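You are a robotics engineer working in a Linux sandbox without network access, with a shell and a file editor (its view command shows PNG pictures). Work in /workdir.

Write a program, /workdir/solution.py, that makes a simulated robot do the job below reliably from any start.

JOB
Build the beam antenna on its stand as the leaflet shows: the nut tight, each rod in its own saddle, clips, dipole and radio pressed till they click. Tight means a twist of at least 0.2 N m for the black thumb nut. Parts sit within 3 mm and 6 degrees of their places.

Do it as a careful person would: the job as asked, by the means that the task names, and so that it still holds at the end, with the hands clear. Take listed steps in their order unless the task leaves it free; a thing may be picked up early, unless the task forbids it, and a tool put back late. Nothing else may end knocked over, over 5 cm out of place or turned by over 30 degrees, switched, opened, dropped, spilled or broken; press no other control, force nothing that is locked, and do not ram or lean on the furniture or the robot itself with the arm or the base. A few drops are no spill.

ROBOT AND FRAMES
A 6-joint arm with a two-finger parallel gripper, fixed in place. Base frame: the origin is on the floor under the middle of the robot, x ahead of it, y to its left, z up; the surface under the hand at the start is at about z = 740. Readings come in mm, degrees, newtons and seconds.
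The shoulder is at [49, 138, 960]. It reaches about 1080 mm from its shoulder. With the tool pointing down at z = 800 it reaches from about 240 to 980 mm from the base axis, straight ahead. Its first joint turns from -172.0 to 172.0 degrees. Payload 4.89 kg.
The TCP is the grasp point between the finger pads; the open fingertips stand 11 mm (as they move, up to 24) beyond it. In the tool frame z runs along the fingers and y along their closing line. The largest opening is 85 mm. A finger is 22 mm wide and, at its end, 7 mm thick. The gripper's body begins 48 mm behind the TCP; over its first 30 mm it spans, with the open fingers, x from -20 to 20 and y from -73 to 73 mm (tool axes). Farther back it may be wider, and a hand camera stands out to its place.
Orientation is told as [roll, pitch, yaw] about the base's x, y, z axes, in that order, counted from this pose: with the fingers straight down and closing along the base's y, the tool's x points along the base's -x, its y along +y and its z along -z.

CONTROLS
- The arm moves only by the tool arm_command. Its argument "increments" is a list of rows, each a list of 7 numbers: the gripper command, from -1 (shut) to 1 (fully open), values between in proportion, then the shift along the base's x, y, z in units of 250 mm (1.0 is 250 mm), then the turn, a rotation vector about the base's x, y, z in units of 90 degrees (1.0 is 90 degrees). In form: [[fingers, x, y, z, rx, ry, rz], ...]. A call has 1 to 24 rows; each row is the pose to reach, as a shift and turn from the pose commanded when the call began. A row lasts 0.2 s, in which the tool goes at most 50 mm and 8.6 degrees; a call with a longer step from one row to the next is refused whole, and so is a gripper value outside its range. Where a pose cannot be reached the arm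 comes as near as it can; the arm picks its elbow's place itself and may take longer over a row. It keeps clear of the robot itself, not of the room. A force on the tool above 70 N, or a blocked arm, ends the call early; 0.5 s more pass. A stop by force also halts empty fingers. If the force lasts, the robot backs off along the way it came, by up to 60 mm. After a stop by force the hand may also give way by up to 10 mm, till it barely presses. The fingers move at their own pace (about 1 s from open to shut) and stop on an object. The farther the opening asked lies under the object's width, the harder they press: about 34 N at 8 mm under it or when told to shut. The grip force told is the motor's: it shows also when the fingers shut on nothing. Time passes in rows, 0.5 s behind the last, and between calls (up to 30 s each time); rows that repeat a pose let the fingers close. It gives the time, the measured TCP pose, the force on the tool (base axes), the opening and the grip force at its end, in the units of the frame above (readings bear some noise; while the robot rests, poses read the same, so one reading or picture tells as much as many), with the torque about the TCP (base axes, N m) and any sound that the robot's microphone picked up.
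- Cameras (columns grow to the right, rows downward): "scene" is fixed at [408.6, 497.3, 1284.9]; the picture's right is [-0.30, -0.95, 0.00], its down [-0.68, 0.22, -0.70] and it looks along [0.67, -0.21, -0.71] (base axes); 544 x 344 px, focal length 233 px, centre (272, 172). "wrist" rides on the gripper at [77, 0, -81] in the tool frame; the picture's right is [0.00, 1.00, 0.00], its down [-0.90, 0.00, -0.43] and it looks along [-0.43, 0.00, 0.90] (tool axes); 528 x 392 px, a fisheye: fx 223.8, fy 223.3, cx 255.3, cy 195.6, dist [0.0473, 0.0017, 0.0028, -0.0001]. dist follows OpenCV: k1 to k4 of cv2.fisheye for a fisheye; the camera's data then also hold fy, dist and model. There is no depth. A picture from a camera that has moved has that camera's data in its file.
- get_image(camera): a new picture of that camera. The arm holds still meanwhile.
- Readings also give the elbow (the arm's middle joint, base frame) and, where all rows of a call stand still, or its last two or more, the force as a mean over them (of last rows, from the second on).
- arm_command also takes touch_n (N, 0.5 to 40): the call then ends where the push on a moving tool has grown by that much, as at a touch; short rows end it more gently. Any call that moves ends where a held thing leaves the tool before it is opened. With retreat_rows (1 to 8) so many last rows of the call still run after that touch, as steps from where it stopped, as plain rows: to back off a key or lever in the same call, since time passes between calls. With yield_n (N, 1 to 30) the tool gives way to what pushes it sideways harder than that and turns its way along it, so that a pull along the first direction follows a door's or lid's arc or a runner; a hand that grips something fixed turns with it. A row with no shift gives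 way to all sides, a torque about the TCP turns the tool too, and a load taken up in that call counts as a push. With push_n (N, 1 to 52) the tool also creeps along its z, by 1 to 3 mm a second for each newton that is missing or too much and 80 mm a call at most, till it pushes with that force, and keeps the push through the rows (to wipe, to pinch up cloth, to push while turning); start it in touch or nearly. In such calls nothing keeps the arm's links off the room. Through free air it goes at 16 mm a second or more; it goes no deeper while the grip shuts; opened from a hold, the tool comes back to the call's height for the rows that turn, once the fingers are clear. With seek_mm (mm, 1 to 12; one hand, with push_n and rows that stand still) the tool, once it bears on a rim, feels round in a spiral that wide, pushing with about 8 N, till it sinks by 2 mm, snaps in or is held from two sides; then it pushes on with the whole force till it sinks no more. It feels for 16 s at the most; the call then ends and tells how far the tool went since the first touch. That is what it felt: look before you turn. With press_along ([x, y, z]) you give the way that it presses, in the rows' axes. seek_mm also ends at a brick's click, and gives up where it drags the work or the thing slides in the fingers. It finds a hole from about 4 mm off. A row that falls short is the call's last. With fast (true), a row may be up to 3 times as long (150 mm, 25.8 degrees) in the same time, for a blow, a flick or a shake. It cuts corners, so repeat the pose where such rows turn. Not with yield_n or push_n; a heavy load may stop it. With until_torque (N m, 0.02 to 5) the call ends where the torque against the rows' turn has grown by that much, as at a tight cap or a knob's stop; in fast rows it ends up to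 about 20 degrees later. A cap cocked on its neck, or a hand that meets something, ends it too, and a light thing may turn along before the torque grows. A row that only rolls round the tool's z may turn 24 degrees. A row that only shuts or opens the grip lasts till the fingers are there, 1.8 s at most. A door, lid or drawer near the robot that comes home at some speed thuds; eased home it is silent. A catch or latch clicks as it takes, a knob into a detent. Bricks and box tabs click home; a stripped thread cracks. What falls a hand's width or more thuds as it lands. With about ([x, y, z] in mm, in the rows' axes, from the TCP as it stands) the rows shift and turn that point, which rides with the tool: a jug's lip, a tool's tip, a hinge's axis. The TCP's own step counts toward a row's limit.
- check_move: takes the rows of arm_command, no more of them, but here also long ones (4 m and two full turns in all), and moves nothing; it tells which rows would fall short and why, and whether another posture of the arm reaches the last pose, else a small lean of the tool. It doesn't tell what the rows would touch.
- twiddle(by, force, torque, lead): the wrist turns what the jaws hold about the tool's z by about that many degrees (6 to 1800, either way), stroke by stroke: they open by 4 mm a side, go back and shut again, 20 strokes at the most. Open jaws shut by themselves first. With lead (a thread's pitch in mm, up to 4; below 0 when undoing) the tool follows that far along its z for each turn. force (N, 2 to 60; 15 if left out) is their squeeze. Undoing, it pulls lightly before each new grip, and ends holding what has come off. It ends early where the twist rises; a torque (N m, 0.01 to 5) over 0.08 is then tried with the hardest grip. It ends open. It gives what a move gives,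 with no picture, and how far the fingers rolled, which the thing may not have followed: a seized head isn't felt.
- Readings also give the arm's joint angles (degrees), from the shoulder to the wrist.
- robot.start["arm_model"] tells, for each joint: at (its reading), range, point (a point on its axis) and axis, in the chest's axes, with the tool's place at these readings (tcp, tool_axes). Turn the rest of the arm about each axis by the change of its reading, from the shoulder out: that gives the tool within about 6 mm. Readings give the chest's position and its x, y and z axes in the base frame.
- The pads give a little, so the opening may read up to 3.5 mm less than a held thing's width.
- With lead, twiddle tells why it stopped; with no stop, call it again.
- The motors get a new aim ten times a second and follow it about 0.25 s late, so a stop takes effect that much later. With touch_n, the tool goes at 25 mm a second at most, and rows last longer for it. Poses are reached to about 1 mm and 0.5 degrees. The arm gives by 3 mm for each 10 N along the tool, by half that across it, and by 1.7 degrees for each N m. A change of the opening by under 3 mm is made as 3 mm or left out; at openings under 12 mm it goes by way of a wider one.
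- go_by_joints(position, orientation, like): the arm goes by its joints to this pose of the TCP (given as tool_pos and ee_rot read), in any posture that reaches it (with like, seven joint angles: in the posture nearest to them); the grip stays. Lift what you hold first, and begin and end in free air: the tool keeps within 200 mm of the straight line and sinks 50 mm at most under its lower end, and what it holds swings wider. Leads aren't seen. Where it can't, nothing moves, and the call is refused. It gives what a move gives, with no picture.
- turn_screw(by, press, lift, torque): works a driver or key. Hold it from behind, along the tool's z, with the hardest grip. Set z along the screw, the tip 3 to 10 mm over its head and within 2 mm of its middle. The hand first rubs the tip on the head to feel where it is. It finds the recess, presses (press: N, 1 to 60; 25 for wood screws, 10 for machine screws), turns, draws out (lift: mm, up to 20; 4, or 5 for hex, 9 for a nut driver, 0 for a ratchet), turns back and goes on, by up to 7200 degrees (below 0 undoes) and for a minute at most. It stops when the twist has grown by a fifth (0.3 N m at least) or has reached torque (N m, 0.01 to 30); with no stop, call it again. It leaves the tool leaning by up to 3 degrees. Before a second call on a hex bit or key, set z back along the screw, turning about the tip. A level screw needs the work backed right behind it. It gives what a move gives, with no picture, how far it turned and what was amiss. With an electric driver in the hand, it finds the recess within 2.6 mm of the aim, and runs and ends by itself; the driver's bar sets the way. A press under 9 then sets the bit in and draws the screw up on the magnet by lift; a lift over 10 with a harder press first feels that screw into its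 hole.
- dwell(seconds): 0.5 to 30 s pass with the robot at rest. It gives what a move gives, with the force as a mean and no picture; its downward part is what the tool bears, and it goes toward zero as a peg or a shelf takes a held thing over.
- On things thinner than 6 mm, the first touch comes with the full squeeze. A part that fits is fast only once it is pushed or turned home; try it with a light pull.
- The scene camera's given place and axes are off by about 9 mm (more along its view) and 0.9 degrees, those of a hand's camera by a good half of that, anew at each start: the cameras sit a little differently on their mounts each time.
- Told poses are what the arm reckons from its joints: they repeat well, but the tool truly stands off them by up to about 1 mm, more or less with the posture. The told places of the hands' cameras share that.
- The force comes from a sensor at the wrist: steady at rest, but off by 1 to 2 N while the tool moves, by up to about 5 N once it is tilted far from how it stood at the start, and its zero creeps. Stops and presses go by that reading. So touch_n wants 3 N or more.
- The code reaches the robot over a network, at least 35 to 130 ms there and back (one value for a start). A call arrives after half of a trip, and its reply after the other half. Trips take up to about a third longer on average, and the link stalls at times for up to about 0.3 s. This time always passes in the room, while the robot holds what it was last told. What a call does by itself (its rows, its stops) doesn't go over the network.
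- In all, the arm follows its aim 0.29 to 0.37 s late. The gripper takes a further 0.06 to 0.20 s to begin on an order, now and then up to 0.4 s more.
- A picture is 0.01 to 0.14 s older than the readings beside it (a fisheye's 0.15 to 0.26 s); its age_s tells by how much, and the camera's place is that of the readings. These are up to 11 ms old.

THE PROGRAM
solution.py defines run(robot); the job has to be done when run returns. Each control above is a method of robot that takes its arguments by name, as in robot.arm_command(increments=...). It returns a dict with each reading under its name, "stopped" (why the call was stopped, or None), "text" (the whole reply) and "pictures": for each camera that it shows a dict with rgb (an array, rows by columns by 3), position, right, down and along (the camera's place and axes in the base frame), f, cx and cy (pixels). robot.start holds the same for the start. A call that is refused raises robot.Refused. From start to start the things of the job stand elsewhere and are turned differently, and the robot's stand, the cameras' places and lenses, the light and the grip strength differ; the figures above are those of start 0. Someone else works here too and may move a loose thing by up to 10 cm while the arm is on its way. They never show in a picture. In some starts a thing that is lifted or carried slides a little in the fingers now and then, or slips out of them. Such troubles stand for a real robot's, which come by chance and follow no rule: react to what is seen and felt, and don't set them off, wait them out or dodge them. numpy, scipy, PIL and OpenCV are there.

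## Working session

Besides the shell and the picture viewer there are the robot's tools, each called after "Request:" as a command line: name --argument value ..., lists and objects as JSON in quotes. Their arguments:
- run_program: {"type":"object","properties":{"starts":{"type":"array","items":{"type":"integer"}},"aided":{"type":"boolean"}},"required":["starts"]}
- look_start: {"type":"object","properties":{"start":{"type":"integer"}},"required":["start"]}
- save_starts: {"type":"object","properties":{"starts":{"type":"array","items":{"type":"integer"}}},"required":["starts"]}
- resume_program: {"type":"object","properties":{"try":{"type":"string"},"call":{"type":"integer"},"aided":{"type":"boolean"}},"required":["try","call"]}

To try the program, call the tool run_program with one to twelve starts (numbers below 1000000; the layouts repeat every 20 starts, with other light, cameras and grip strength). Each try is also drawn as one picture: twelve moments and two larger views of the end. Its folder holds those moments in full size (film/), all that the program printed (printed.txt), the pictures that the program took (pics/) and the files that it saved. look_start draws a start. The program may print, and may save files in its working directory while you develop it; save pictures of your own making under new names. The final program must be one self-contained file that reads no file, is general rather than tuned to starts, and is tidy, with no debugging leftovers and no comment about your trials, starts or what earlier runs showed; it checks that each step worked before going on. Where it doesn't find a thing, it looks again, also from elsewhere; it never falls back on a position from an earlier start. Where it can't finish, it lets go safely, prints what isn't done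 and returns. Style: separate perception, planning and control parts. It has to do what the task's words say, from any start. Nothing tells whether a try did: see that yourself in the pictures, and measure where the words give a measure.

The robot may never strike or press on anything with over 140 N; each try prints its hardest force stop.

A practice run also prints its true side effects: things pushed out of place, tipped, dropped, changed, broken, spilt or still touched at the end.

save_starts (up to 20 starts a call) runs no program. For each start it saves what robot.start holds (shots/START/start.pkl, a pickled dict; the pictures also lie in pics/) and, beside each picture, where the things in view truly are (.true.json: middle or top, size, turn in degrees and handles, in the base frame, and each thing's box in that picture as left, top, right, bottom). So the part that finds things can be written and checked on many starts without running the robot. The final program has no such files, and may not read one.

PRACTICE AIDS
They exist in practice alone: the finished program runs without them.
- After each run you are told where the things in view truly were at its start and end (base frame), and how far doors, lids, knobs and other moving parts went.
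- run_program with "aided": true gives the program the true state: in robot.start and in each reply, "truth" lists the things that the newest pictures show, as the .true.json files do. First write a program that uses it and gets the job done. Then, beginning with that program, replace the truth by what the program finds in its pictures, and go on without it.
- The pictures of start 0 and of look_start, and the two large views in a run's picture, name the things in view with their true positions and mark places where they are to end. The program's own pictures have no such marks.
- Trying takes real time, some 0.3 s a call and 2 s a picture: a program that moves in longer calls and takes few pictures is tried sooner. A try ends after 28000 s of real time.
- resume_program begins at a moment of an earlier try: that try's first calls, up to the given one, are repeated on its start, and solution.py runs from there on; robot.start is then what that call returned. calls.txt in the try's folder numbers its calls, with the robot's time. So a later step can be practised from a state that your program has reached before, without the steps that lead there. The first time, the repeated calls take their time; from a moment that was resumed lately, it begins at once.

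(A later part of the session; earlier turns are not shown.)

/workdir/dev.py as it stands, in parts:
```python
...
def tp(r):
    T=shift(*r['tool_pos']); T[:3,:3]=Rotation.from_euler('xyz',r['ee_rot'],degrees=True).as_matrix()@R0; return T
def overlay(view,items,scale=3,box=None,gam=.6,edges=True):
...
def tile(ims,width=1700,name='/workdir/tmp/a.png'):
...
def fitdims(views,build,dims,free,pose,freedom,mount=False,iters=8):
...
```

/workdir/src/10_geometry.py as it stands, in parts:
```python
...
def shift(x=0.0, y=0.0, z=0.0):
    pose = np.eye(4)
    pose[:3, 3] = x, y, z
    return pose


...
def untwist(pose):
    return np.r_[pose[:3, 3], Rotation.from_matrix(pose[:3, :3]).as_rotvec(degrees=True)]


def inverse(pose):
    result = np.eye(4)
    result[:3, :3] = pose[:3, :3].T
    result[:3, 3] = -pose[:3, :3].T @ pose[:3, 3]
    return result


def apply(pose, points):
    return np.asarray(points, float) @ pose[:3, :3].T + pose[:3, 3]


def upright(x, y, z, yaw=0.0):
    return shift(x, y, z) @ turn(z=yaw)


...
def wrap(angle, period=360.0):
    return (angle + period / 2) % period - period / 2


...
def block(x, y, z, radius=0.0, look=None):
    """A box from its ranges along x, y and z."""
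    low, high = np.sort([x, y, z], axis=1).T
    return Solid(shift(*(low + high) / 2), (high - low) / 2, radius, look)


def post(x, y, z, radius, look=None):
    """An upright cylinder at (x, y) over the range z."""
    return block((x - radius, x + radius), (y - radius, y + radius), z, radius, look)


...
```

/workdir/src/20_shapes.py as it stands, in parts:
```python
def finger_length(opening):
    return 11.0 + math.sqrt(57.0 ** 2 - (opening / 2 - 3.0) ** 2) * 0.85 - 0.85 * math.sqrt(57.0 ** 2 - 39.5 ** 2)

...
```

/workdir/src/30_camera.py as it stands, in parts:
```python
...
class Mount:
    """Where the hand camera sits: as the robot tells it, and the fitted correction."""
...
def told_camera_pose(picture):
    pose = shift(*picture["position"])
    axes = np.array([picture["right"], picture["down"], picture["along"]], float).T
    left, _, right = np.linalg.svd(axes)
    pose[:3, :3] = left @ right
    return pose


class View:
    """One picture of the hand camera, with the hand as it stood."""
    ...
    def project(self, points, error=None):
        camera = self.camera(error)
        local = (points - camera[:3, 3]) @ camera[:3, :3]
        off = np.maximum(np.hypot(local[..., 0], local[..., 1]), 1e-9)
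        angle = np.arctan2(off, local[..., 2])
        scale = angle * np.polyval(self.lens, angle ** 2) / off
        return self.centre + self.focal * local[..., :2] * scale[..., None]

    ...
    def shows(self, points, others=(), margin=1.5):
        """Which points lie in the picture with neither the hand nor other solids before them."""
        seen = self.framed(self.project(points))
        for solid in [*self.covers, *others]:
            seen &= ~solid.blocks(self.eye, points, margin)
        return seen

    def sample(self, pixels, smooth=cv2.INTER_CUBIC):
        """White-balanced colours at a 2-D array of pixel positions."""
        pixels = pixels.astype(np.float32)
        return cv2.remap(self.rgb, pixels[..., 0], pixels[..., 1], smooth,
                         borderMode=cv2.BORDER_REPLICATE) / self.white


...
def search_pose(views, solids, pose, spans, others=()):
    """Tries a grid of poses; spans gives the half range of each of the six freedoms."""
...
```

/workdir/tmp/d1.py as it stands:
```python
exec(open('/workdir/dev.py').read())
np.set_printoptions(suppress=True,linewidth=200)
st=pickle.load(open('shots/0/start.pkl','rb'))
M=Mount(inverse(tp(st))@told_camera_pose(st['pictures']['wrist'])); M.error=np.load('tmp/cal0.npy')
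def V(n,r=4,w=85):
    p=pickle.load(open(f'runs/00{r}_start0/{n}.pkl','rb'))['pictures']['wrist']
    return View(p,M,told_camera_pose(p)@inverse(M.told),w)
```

View /workdir/tmp/a.png

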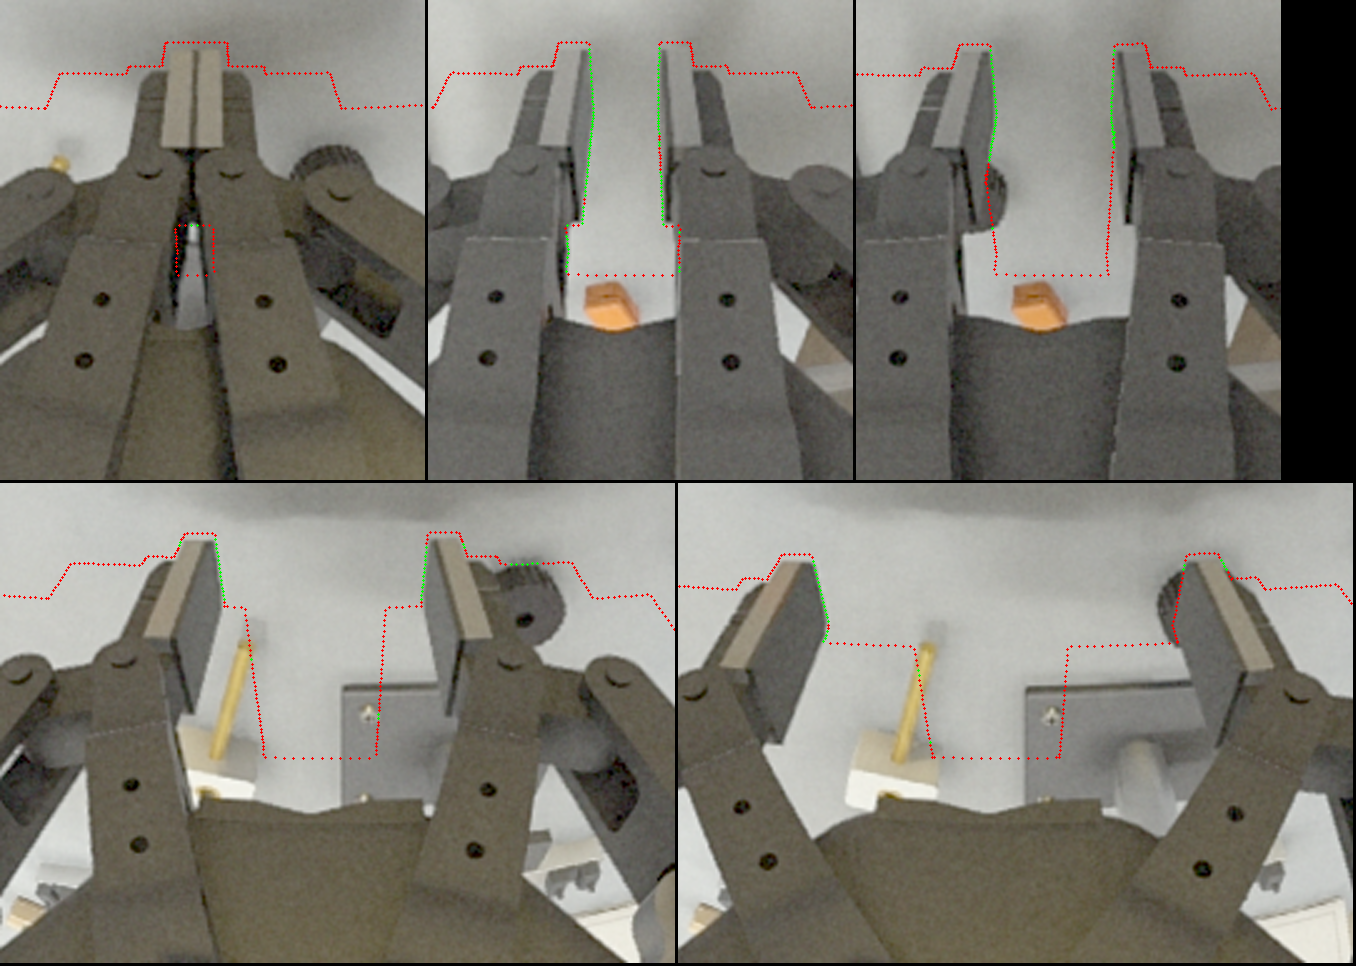

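```bash
cd /workdir; cat > tmp/d4.py <<'E'
exec(open('/workdir/dev.py').read())
np.set_printoptions(suppress=True,linewidth=200)
N=np.eye(4); N[:3,:3]=np.array([[0,1,0],[-.9033,0,-.4291],[-.4291,0,.9033]]).T
for s in (0,1,2,3,8,9,14):
    D=f'runs/00{5 if s<10 else 6}_start{s}/'
    st=pickle.load(open(f'shots/{s}/start.pkl','rb'))
    o=[untwist(inverse(tp(st))@told_camera_pose(st['pictures']['wrist'])@inverse(N)).round(2)]
    for k in (0,1):
        a,r=pickle.load(open(D+f'sv{k}.pkl','rb'))
        o.append(untwist(inverse(tp(a))@told_camera_pose(r['pictures']['wrist'])@inverse(N)).round(2))
    print(s,*o,a['tool_pos'],a['ee_rot'],a['width'])
print(a.keys(), list(a.get('pictures',{})))
E
python3 tmp/d4.py; ls runs/005_start0/pics
```

```text
0 [ 76.4   -0.1  -82.    -0.02   0.    -0.09] [ 76.7   -0.3  -82.4   -0.02   0.02  -0.08] [ 76.6   -0.3  -82.3   -0.02  -0.01  -0.04] [719.6, 399.9, 1059.7] [0.0, 0.0, 0.0] 85.3
1 [ 76.96   0.16 -82.33  -0.05  -0.08  -0.02] [ 76.8    0.2  -82.1   -0.01  -0.19   0.  ] [ 76.7    0.1  -82.    -0.04  -0.16  -0.02] [719.3, 399.8, 1059.8] [0.0, 0.0, 0.0] 85.0
2 [ 77.24   0.13 -82.27  -0.    -0.03   0.05] [ 77.04   0.23 -82.27   0.01  -0.01   0.04] [ 77.04   0.43 -82.77   0.06   0.     0.02] [720.0, 399.7, 1059.6] [0.0, 0.1, 0.1] 85.1
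3 [ 77.71   0.24 -82.37   0.08   0.03  -0.07] [ 77.61   0.24 -82.07   0.01   0.04  -0.07] [ 77.66   0.08 -81.94   0.07  -0.03  -0.08] [719.3, 399.8, 1060.2] [0.1, -0.1, 0.1] 85.1
8 [ 75.94  -0.17 -79.67  -0.05  -0.16   0.06] [ 75.54  -0.17 -79.77  -0.05  -0.15   0.06] [ 75.64  -0.17 -79.87  -0.    -0.15   0.05] [719.7, 400.3, 1059.7] [0.0, 0.1, 0.1] 85.2
9 [ 76.8    0.5  -82.5   -0.    -0.17   0.05] [ 76.74   0.4  -82.37   0.    -0.23   0.06] [ 76.7    0.5  -82.4   -0.01  -0.16   0.04] [719.6, 400.1, 1060.2] [0.0, 0.0, 0.0] 85.1
14 [ 77.16   0.23 -82.14   0.07  -0.01   0.09] [ 77.26  -0.07 -82.53   0.04  -0.03   0.08] [ 77.26  -0.17 -82.13   0.01  -0.02   0.08] [719.8, 399.8, 1059.5] [-0.1, -0.1, 0.2] 85.1
dict_keys(['stopped', 'text', 'time', 'tool_pos', 'ee_rot', 'contact_force', 'mean force', 'torque', 'width', 'gripper_force', 'joint angles', 'elbow', "joints allow a turn about the tool's z of", 'chest position', 'chest axes', 'truth', 'pictures']) []
000_scene.json
000_scene.png
000_wrist.json
000_wrist.png
003_wrist.json
003_wrist.png
006_wrist.json
006_wrist.png
```

```bash
cd /workdir; sed -i 's/M=Mount(inverse(tp(st))@told_camera_pose(st\[.pictures.\]\[.wrist.\]));/M=Mount(shift(.2,-.15,-.3)@inverse(tp(st))@told_camera_pose(st["pictures"]["wrist"]));/' tmp/d1.py; cat > tmp/d3.py <<'E'
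exec(open('/workdir/tmp/d1.py').read())
ims=[]
def pads(d):
    o=[]
    for s in (1,-1):
        i=d['w']/2
        o+=[block((-d['x0'],d['x1']),(s*i,s*(i+d['th'])),(d['tip']-d['L'],d['tip']),0,'dark'),block((-8,8),(s*(i+6),s*(i+15)),(d['tip']-36,d['tip']-3)),block((-18,18),(s*(i+3),s*(i+25)),(d['tip']-70,d['tip']-36))]
    return o
for cal in ('cal1',):
  M.error=np.load(f'tmp/{cal}.npy')
  for n,w in (('fing-0.6',16.9),('fing-0.3',29.9),('fing0.2',50.7),('s_h',85.3),('s_d',85.3),('s_f',85.3)):
    v=V(n,4,w); v.covers=[]
    d=dict(w=w,x0=11,x1=11,th=6.5,tip=finger_length(w)-2,L=37.5)
    d,p=fitdims([v],pads,d,'w tip th x0'.split(),v.tool,[0,3,0,0,0,0]); print('    ',untwist(inverse(v.tool)@p)[1].round(2),finger_length(w))
    ims.append(overlay(v,[(pads(d),p)],3,(120,210,390,330) if w>40 else (170,210,340,330),.45))
tile(ims)
E
python3 tmp/d3.py | grep -v ^pose
```

```text
   w=16.31(0.21) tip=19.46(0.33) th=8.73(0.26) x0=6.66(0.53)
     0.12 24.297782516131292
   w=29.42(0.21) tip=17.92(0.31) th=6.54(0.27) x0=8.06(0.49)
     -0.04 23.443037392634672
   w=49.36(0.25) tip=15.94(0.35) th=7.18(0.30) x0=8.11(0.35)
     -0.02 20.639898295219176
   w=86.61(0.44) tip=11.32(0.37) th=5.59(0.33) x0=12.55(0.40)
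     -0.18 10.876997551146687
   w=82.05(0.22) tip=6.06(0.32) th=11.73(0.26) x0=7.79(0.31)
     0.03 10.876997551146687
   w=81.91(0.21) tip=5.88(0.29) th=7.78(0.27) x0=7.66(0.29)
     0.04 10.876997551146687
```

View /workdir/tmp/a.png

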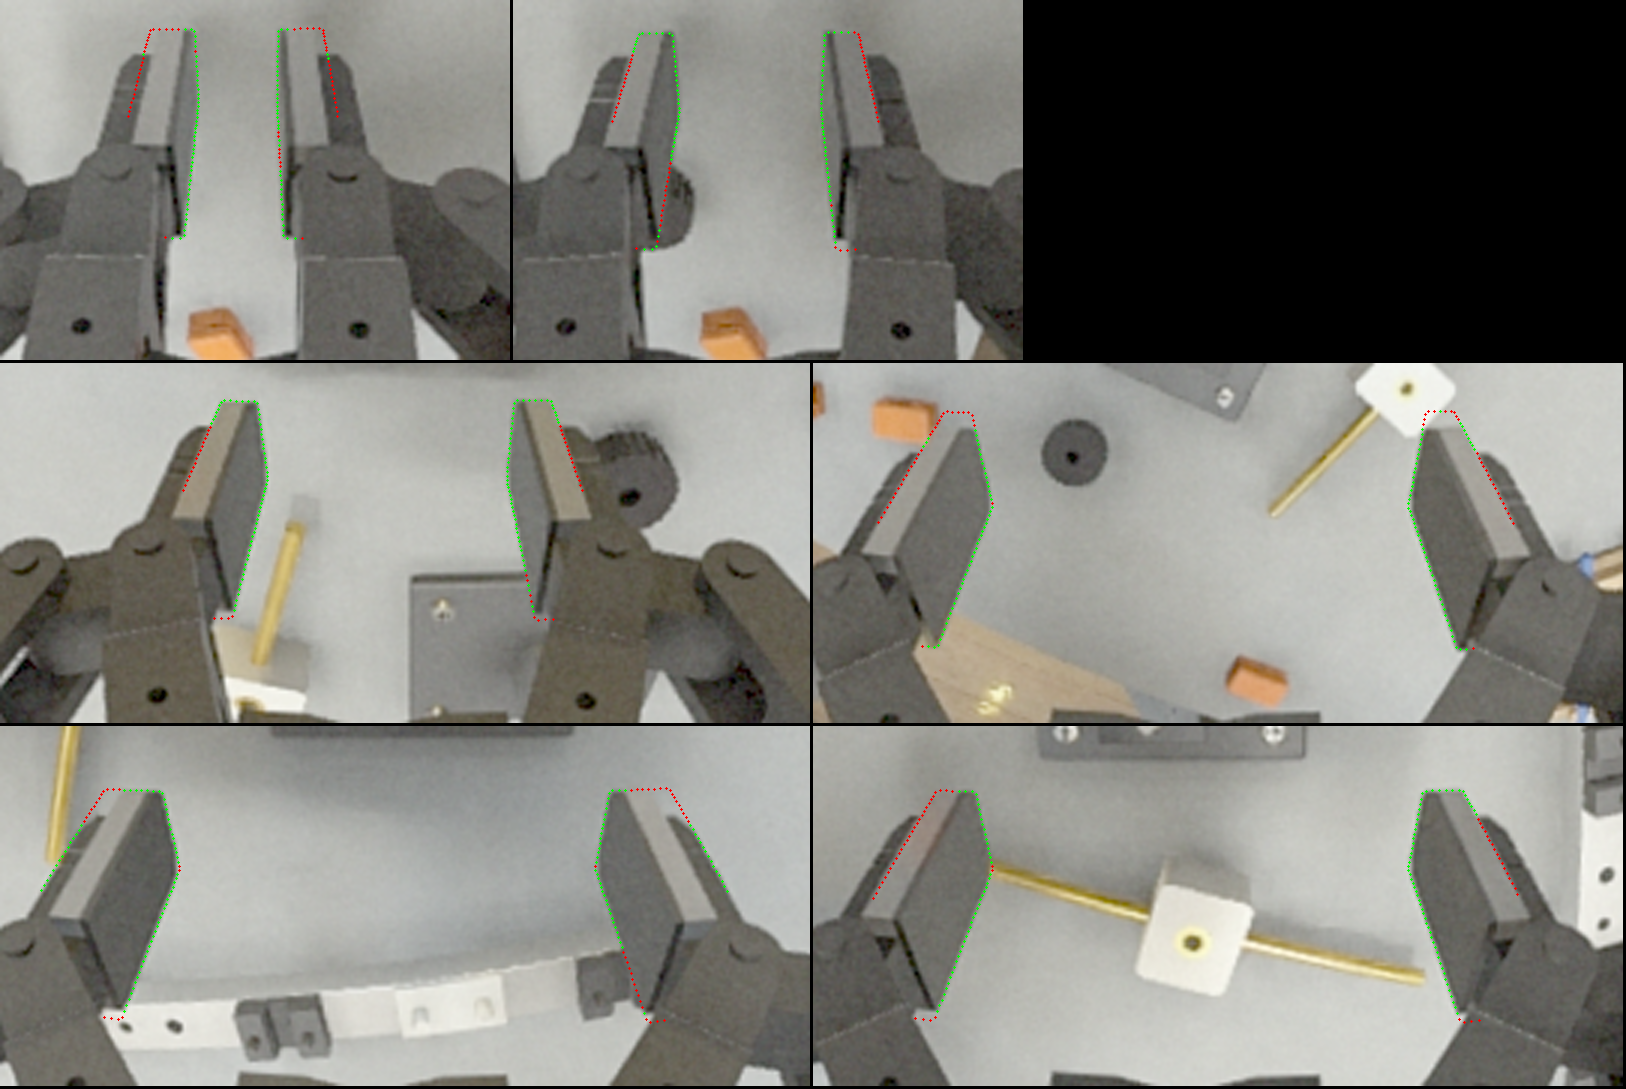

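```bash
cd /workdir
cat > tmp/d3.py <<'E'
exec(open('/workdir/tmp/d1.py').read())
M.error=np.load('tmp/cal1.npy')
def orth(v,T,ex,ey,w,h,res):
    u=(np.arange(int(w/res))+.5)*res-w/2; vv=(np.arange(int(h/res))+.5)*res-h/2
    P=apply(T,u[None,:,None]*np.array(ex,float)+vv[:,None,None]*np.array(ey,float))
    im=(255*np.clip(v.sample(v.project(P))/255,0,1)**.6).astype(np.uint8)[:,:,::-1].copy(); h,w=im.shape[:2]
    for i in range(-40,41):
        for j in range(-40,41):
            a,b=int(w/2+i*5/res),int(h/2+j*5/res)
            if 0<=a<w and 0<=b<h: cv2.circle(im,(a,b),2 if i%2==0 and j%2==0 else 1,(0,0,255) if i%10==0 or j==0 else (0,255,0),-1)
    return im
B=upright(811,306,740,-81)
ims=[orth(V(n,3),B@shift(x,0,z),[1,0,0],[0,-1,0],200,36,.125) for n,x,z in (('boomA_0',-85,22),('boomB_0',0,14),('boomC_0',85,22))]
ims+=[orth(V('s_a'),B@shift(-75,0,15),[1,0,0],[0,0,-1],200,45,.125)]
tile(ims)
E
python3 tmp/d3.py
```

```text
(no output)
```

View /workdir/tmp/a.png

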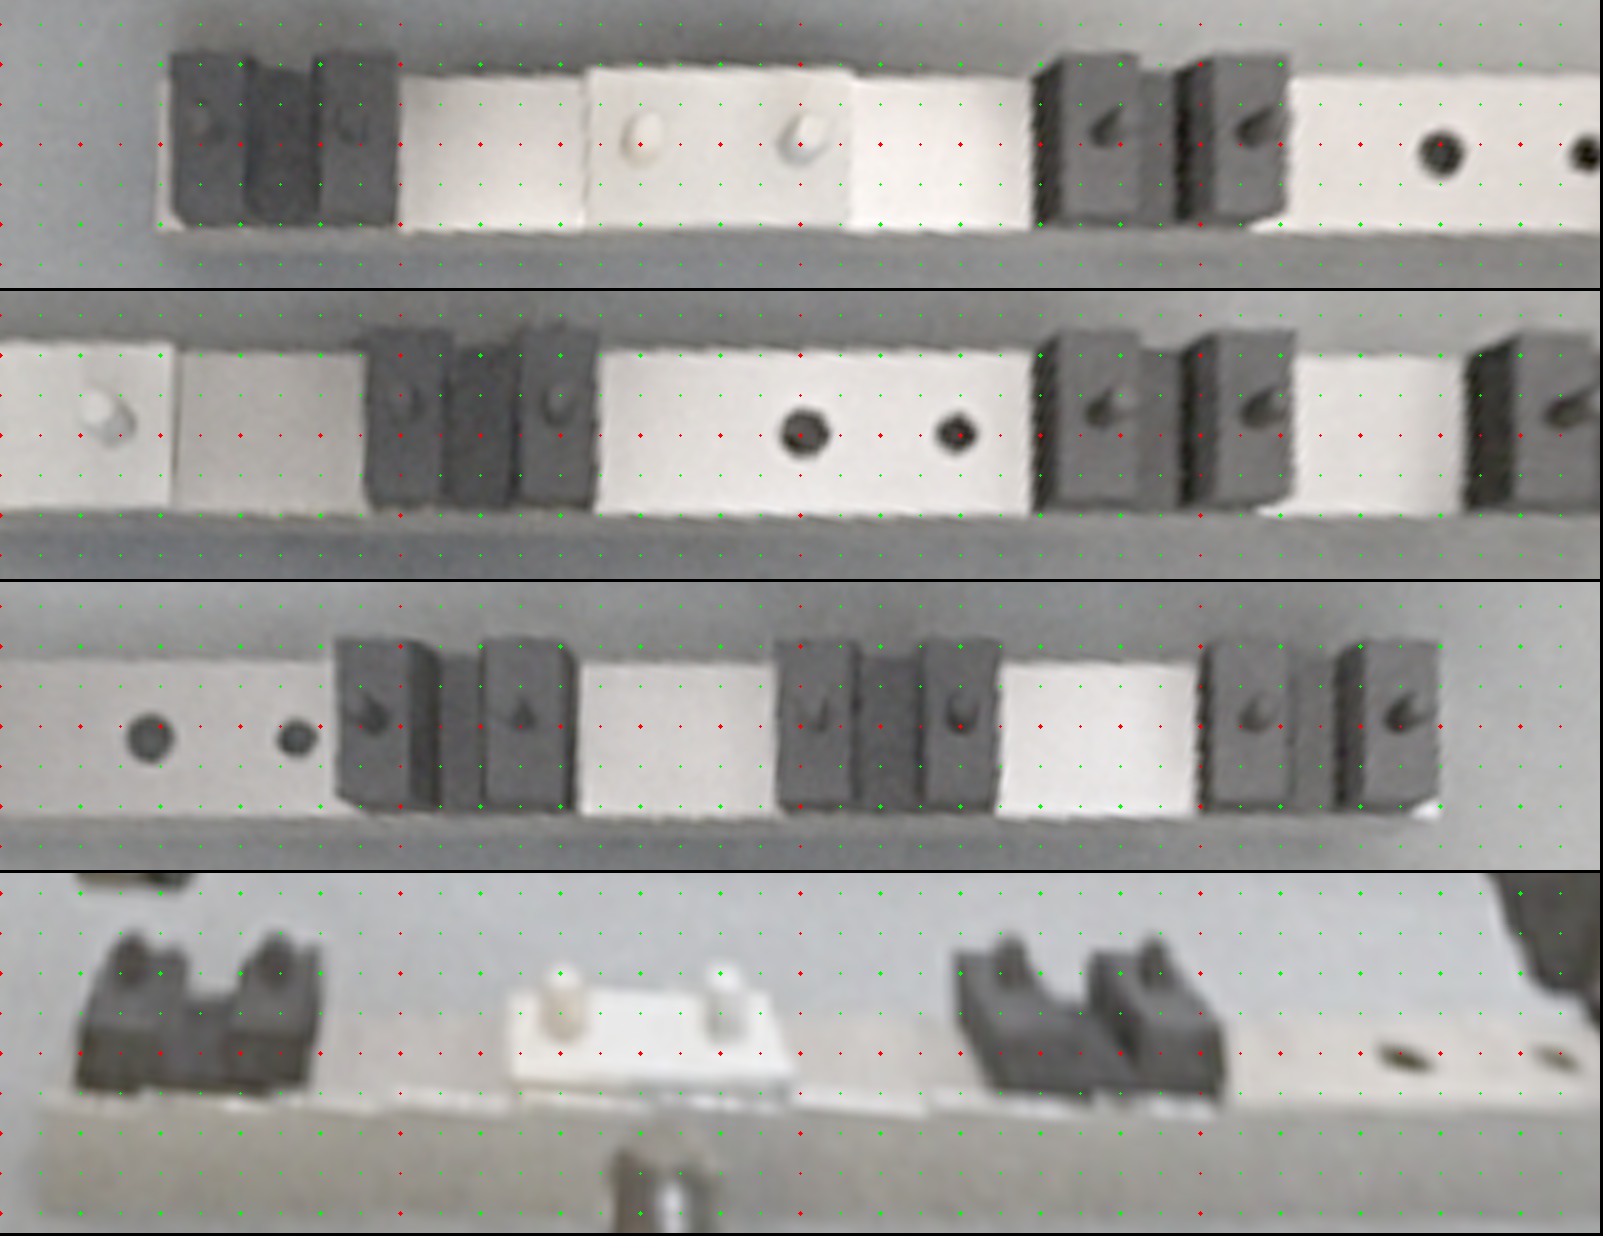

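```bash
cd /workdir; cat > tmp/d3.py <<'E'
exec(open('/workdir/tmp/d1.py').read())
M.error=np.load('tmp/cal1.npy')
ims=[]
def boom(d):
    o=[block((-168,168),(-10,10),(0,d['h'])),post(0,0,(d['h']-.01,d['h']+.01),d['r0'],'dark'),post(d['pin'],0,(d['h']-.01,d['h']+.01),d['r1'],'dark'),block((-112,-78),(-10,10),(d['h'],d['h']+2))]
    for k in range(5):
        x=d[f's{k}']
        o+=[block((x-d['a'],x-d['g']),(-d['b'],d['b']),(d['h'],d['t']),0,'dark'),block((x+d['g'],x+d['a']),(-d['b'],d['b']),(d['h'],d['t']),0,'dark'),block((x-d['g']-.5,x+d['g']+.5),(-d['b'],d['b']),(d['h'],d['f']),0,'dark')]
        o+=[post(x+s*d['p'],0,(d['t'],d['pt']),d['pr'],'dark') for s in (1,-1)]
    return o
d=dict(h=14,r0=3,r1=2.5,pin=19,s0=-150,s1=-40,s2=43,s3=96,s4=150,a=14,g=4.5,b=10,t=24,f=17,p=9,pt=29,pr=2)
vs=[V(n,3) for n in 'boomA_0 boomA_-40 boomB_0 boomB_-40 boomC_0 boomC_40 radio_0 stand_70 stand_-70 dip_0 dip_70'.split()]+[V(n) for n in ('s_a','s_f','s_g')]
d,p=fitdims(vs,boom,d,list(d),upright(811,306.3,740,-81),[5,5,0,0,0,5])
ims+=[overlay(v,[(boom(d),p)],3) for v in (vs[2],vs[-3])]
vs=[V(n) for n in 'b_2 b_3 b_4 b_5 b_s1 b_s2 b_s3'.split()]
p=search_pose(vs,boom(d),upright(806,323,740,-82),[2,2,0,0,0,1])
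d,p=fitdims(vs,boom,d,list(d),p,[5,5,0,0,0,5])
def clip(d): return [block((-d['a'],d['a']),(-d['b'],d['b']),(d['z0'],d['h']),2,'orange')]
d=dict(a=14,b=8,h=13,z0=0)
vs=[V(n,3) for n in 'clip_0 clip_70 nut_0 stand_0 stand_70'.split()]+[V('s_b'),V('s_h')]
for c in ((568,477,-70),(549,534,-68),(511,463,-73)):
    d,p=fitdims(vs,clip,d,list(d),upright(c[0],c[1],740,c[2]),[5,5,0,0,0,15])
ims+=[overlay(v,[(clip(d),p)],4) for v in vs[:2]]
def nut(d): return [post(0,0,(d['z0'],d['h']),d['r'],'dark')]
d=dict(r=14,h=14,z0=0)
vs=[V(n,3) for n in 'clip_0 clip_70 nut_0 stand_0 stand_70 stand_-70 dip_0 dip_70'.split()]+[V('s_b'),V('s_h'),V('s_e')]
d,p=fitdims(vs,nut,d,list(d),upright(591,401,740),[5,5,0,0,0,0]); ims+=[overlay(v,[(nut(d),p)],4) for v in vs[1:3]+vs[8:9]]
def dip(d): return [block((-d['a'],d['a']),(-d['b'],d['b']),(0,d['h']),3,'plain'),bar((-d['L'],-d['b']),d['z'],d['r'],'brass'),bar((d['b'],d['L']),d['z'],d['r'],'brass'),post(0,0,(d['h2']-.01,d['h2']+.01),d['r2'],'brass')]
d=dict(a=17,b=15,h=20,L=78,z=10,r=2.5,h2=20,r2=5)
vs=[V(n,3) for n in 'stand_0 stand_70 stand_-70 dip_0 dip_70'.split()]+[V('s_c'),V('s_f'),V('s_h'),V('s_d')]
d,p=fitdims(vs,dip,d,list(d),upright(676,293,740,73),[5,5,0,0,0,5]); ims+=[overlay(v,[(dip(d),p)],3) for v in vs[3:6]]
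for col,L,c in (('red',168,(634,73)),('purple',122,(612,101)),('blue',130,(590,130)),('green',138,(656,44)),('yellow',146,(568,158))):
    def rod(d): return [bar((-d['L'],d['L']),0,d['r'],col),bar((d['c0'],d['c1']),0,d['R'],col),bar((-d['c1'],-d['c0']),0,d['R'],col)]
    d=dict(L=L/2,r=3,c0=12,c1=26,R=6)
    vs=[V(n,3) for n in 'rods_0 rods_40 rods_-50'.split()]
    d,p=fitdims(vs,rod,d,list(d),upright(*c,759,-52),[5,5,5,2,0,5]); ims+=[overlay(vs[1],[(rod(d),p)],2.5)]
def radio(d): return [post(0,0,(d['z0'],d['h']),d['r'],'teal')]
d=dict(r=10,h=58,z0=17)
vs=[V(n,3) for n in 'radio_0 radio_40 boomC_40 leaf5 leaf4'.split()]+[V('radio_pre',4,42.5)]
d,p=fitdims(vs,radio,d,list(d),upright(923,115,740),[5,5,0,0,0,0]); ims+=[overlay(v,[(radio(d),p)],3) for v in (vs[0],vs[4],vs[5])]
tile(ims)
E
python3 tmp/d3.py | sed 's/mount \[[^]]*\]//'
```

```text
pose [811.36 305.48 740.     0.     0.   -81.15]   bias -0.30 mad 0.25 2826 2861
   h=14.66(0.06) r0=3.28(0.08) r1=2.66(0.09) pin=18.92(0.12) s0=-149.95(0.09) s1=-39.97(0.09) s2=41.91(0.09) s3=95.80(0.09) s4=149.77(0.09) a=14.09(0.04) g=3.51(0.06) b=10.08(0.04) t=23.62(0.06) f=17.37(0.14) p=8.97(0.20) pt=28.38(0.20) pr=2.27(0.18)
pose [806.58 322.95 740.     0.     0.   -81.87]   bias -0.35 mad 0.20 1487 1550
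   h=14.93(0.05) r0=3.38(0.06) r1=2.74(0.06) pin=19.08(0.09) s0=-149.84(0.07) s1=-40.04(0.07) s2=42.06(0.06) s3=96.02(0.07) s4=150.02(0.08) a=14.05(0.03) g=3.40(0.05) b=10.03(0.03) t=23.90(0.06) f=17.90(0.13) p=8.75(0.41) pt=29.28(0.30) pr=2.06(0.17)
pose [568.   476.33 740.    -0.     0.   -70.61]   bias -0.32 mad 0.20 349 358
   a=13.87(0.09) b=7.79(0.10) h=13.16(0.13) z0=0.65(0.17)
pose [549.51 533.22 740.    -0.     0.   -68.11]   bias -0.29 mad 0.18 327 331
   a=13.75(0.09) b=7.89(0.10) h=13.06(0.14) z0=0.87(0.16)
pose [510.74 463.1  740.     0.    -0.   -72.74]   bias -0.18 mad 0.20 262 262
   a=13.56(0.10) b=7.81(0.10) h=13.47(0.20) z0=1.26(0.28)
pose [590.76 401.19 740.     0.     0.    -0.  ]   bias -0.12 mad 0.20 540 541
   r=13.75(0.11) h=14.54(0.10) z0=3.94(0.12)
pose [676.3  292.67 740.     0.     0.    73.31]   bias 0.29 mad 0.24 1612 1762
   a=16.66(0.07) b=13.78(0.06) h=20.67(0.12) L=77.29(0.10) z=11.80(0.05) r=2.26(0.07) h2=20.59(0.13) r2=5.27(0.08)
pose [634.03  72.67 760.58  -0.52   0.25 -52.54]   bias -0.15 mad 0.14 753 759
   L=82.94(0.15) r=2.87(0.13) c0=12.65(0.13) c1=25.91(0.12) R=5.77(0.13)
pose [612.04 100.94 760.79  -0.45   0.22 -52.4 ]   bias -0.03 mad 0.18 613 619
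   L=60.05(0.15) r=2.78(0.16) c0=12.65(0.14) c1=25.90(0.13) R=5.69(0.15)
pose [590.19 129.34 760.7   -0.71   0.35 -52.29]   bias 0.37 mad 0.11 643 656
   L=64.05(0.14) r=2.58(0.14) c0=12.78(0.13) c1=25.79(0.12) R=5.48(0.14)
pose [655.66  44.36 761.03  -0.6    0.29 -52.73]   bias 0.16 mad 0.15 520 520
   L=67.84(0.19) r=2.56(0.16) c0=12.68(0.15) c1=25.69(0.14) R=5.43(0.16)
pose [568.24 157.67 761.1   -0.54   0.26 -52.14]   bias 0.18 mad 0.11 661 674
   L=71.89(0.14) r=2.66(0.14) c0=12.74(0.13) c1=25.81(0.12) R=5.51(0.14)
pose [922.73 114.36 740.     0.     0.    -0.  ]   bias -0.11 mad 0.23 350 358
   r=9.59(0.12) h=58.22(0.13) z0=18.15(0.15)
```

View /workdir/tmp/a.png

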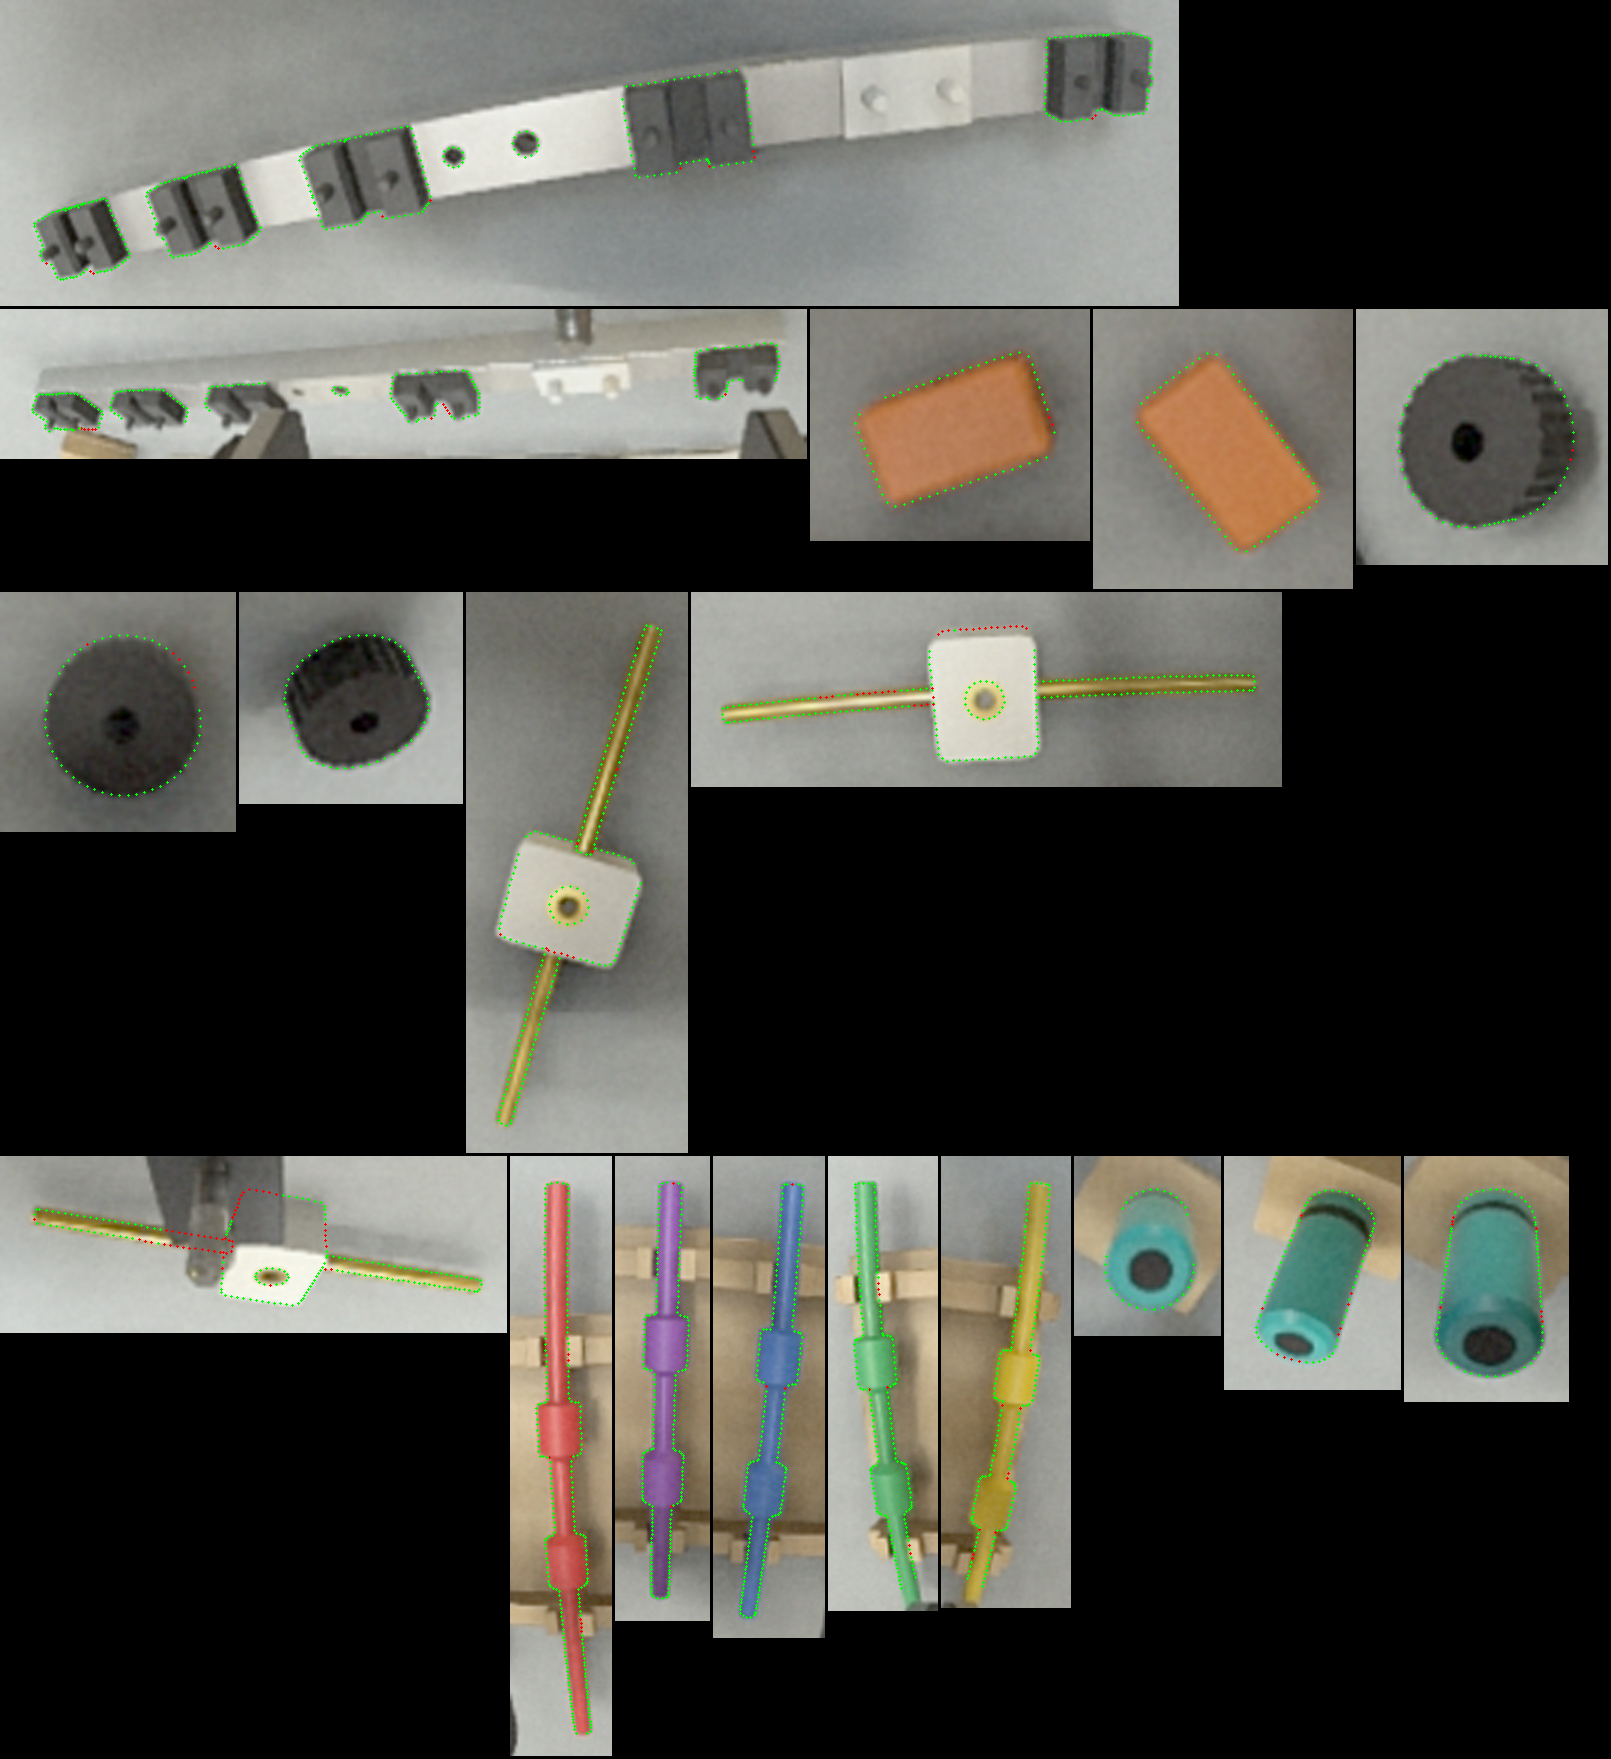

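```bash
cd /workdir
cat > tmp/d5.py <<'E'
exec(open('/workdir/dev.py').read())
np.set_printoptions(suppress=True,linewidth=200,precision=2)
import collections
S=collections.defaultdict(list)
for s in range(20):
  for k in (0,1):
    a,r=pickle.load(open(f'runs/00{5 if s<10 else 6}_start{s}/sv{k}.pkl','rb'))
    v=View(r['pictures']['wrist'],Mount(),tp(a),85)
    hsv=cv2.cvtColor((v.rgb/v.white/255).astype(np.float32),cv2.COLOR_RGB2HSV)
    S['white'].append(v.white)
    for t in r['truth']:
        c=np.array(t['centre'],float); n=t['name']
        if abs(c[1]-a['tool_pos'][1])>260 and n!='leaflet': continue
        if n=='leaflet':
            if k==0: continue
            T=upright(*c,t['yaw']); P=apply(T,[[x,-65+z*.487,z-132] for x in range(-180,180,10) for z in range(15,100,10)]); P=P[v.shows(P)]
            q=v.project(P).astype(int); S[n].append(np.median(hsv[q[:,1],q[:,0]],0)); continue
        H={'red':355,'yellow':47,'green':130,'blue':220,'purple':280,'orange':20,'teal':178,'white':45,'rod':35}.get(n.split()[0])
        if H is None: continue
        if 'dipole' in n: c=apply(upright(*c,t['yaw']),[0,50,0])
        if 'antenna rod' in n: c=apply(upright(*c,t['yaw']),[0,55,0])
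        u,w=v.project(c).astype(int); p=hsv[w-7:w+8,u-7:u+8].reshape(-1,3)
        m=np.abs(wrap(p[:,0]-H))<(25 if H>60 else 14)
        if m.sum()<8: continue
        p=p[m]; p=p[np.argsort(-p[:,1])[:25 if n!='rod rest' else 200]]; p[:,0]=H+wrap(p[:,0]-H); S[n].append(np.median(p,0))
for k,v in S.items(): print(k,len(v),*np.percentile(v,[0,10,50,90,100],axis=0).T)
E
python3 tmp/d5.py
```

```text
white 40 [0.94 0.99 1.03 1.05 1.06] [0.98 0.99 1.01 1.02 1.02] [0.92 0.93 0.98 1.   1.06]
red antenna rod 26 [359.53 360.84 362.67 367.36 368.67] [0.55 0.56 0.6  0.65 0.74] [0.44 0.5  0.59 0.75 0.87]
yellow antenna rod 31 [39.55 41.38 42.77 43.82 45.24] [0.56 0.6  0.64 0.68 0.76] [0.46 0.55 0.64 0.8  0.95]
green antenna rod 25 [122.84 126.98 130.59 133.51 135.27] [0.23 0.3  0.4  0.45 0.48] [0.37 0.39 0.48 0.65 0.78]
blue antenna rod 27 [221.95 222.19 223.1  224.67 225.59] [0.42 0.45 0.5  0.54 0.58] [0.35 0.43 0.52 0.66 0.77]
purple antenna rod 27 [272.12 273.73 277.36 281.   281.96] [0.33 0.38 0.44 0.47 0.5 ] [0.37 0.39 0.49 0.66 0.73]
orange rod clip 121 [17.6  18.92 20.78 22.43 28.99] [0.32 0.71 0.8  0.84 0.88] [0.12 0.48 0.7  0.89 0.98]
white dipole block 26 [36.57 37.65 41.6  45.89 49.8 ] [0.33 0.41 0.52 0.62 0.72] [0.37 0.39 0.53 0.77 0.96]
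teal link radio 22 [171.78 172.8  175.72 177.61 177.82] [0.44 0.57 0.63 0.67 0.69] [0.26 0.34 0.46 0.62 0.7 ]
rod rest 26 [27.82 28.8  30.86 31.76 33.01] [0.36 0.38 0.39 0.42 0.44] [0.31 0.36 0.56 0.71 0.75]
leaflet 18 [30.42 31.13 32.8  37.45 61.94] [0.1  0.13 0.16 0.2  0.23] [0.59 0.64 0.7  0.83 0.99]
```

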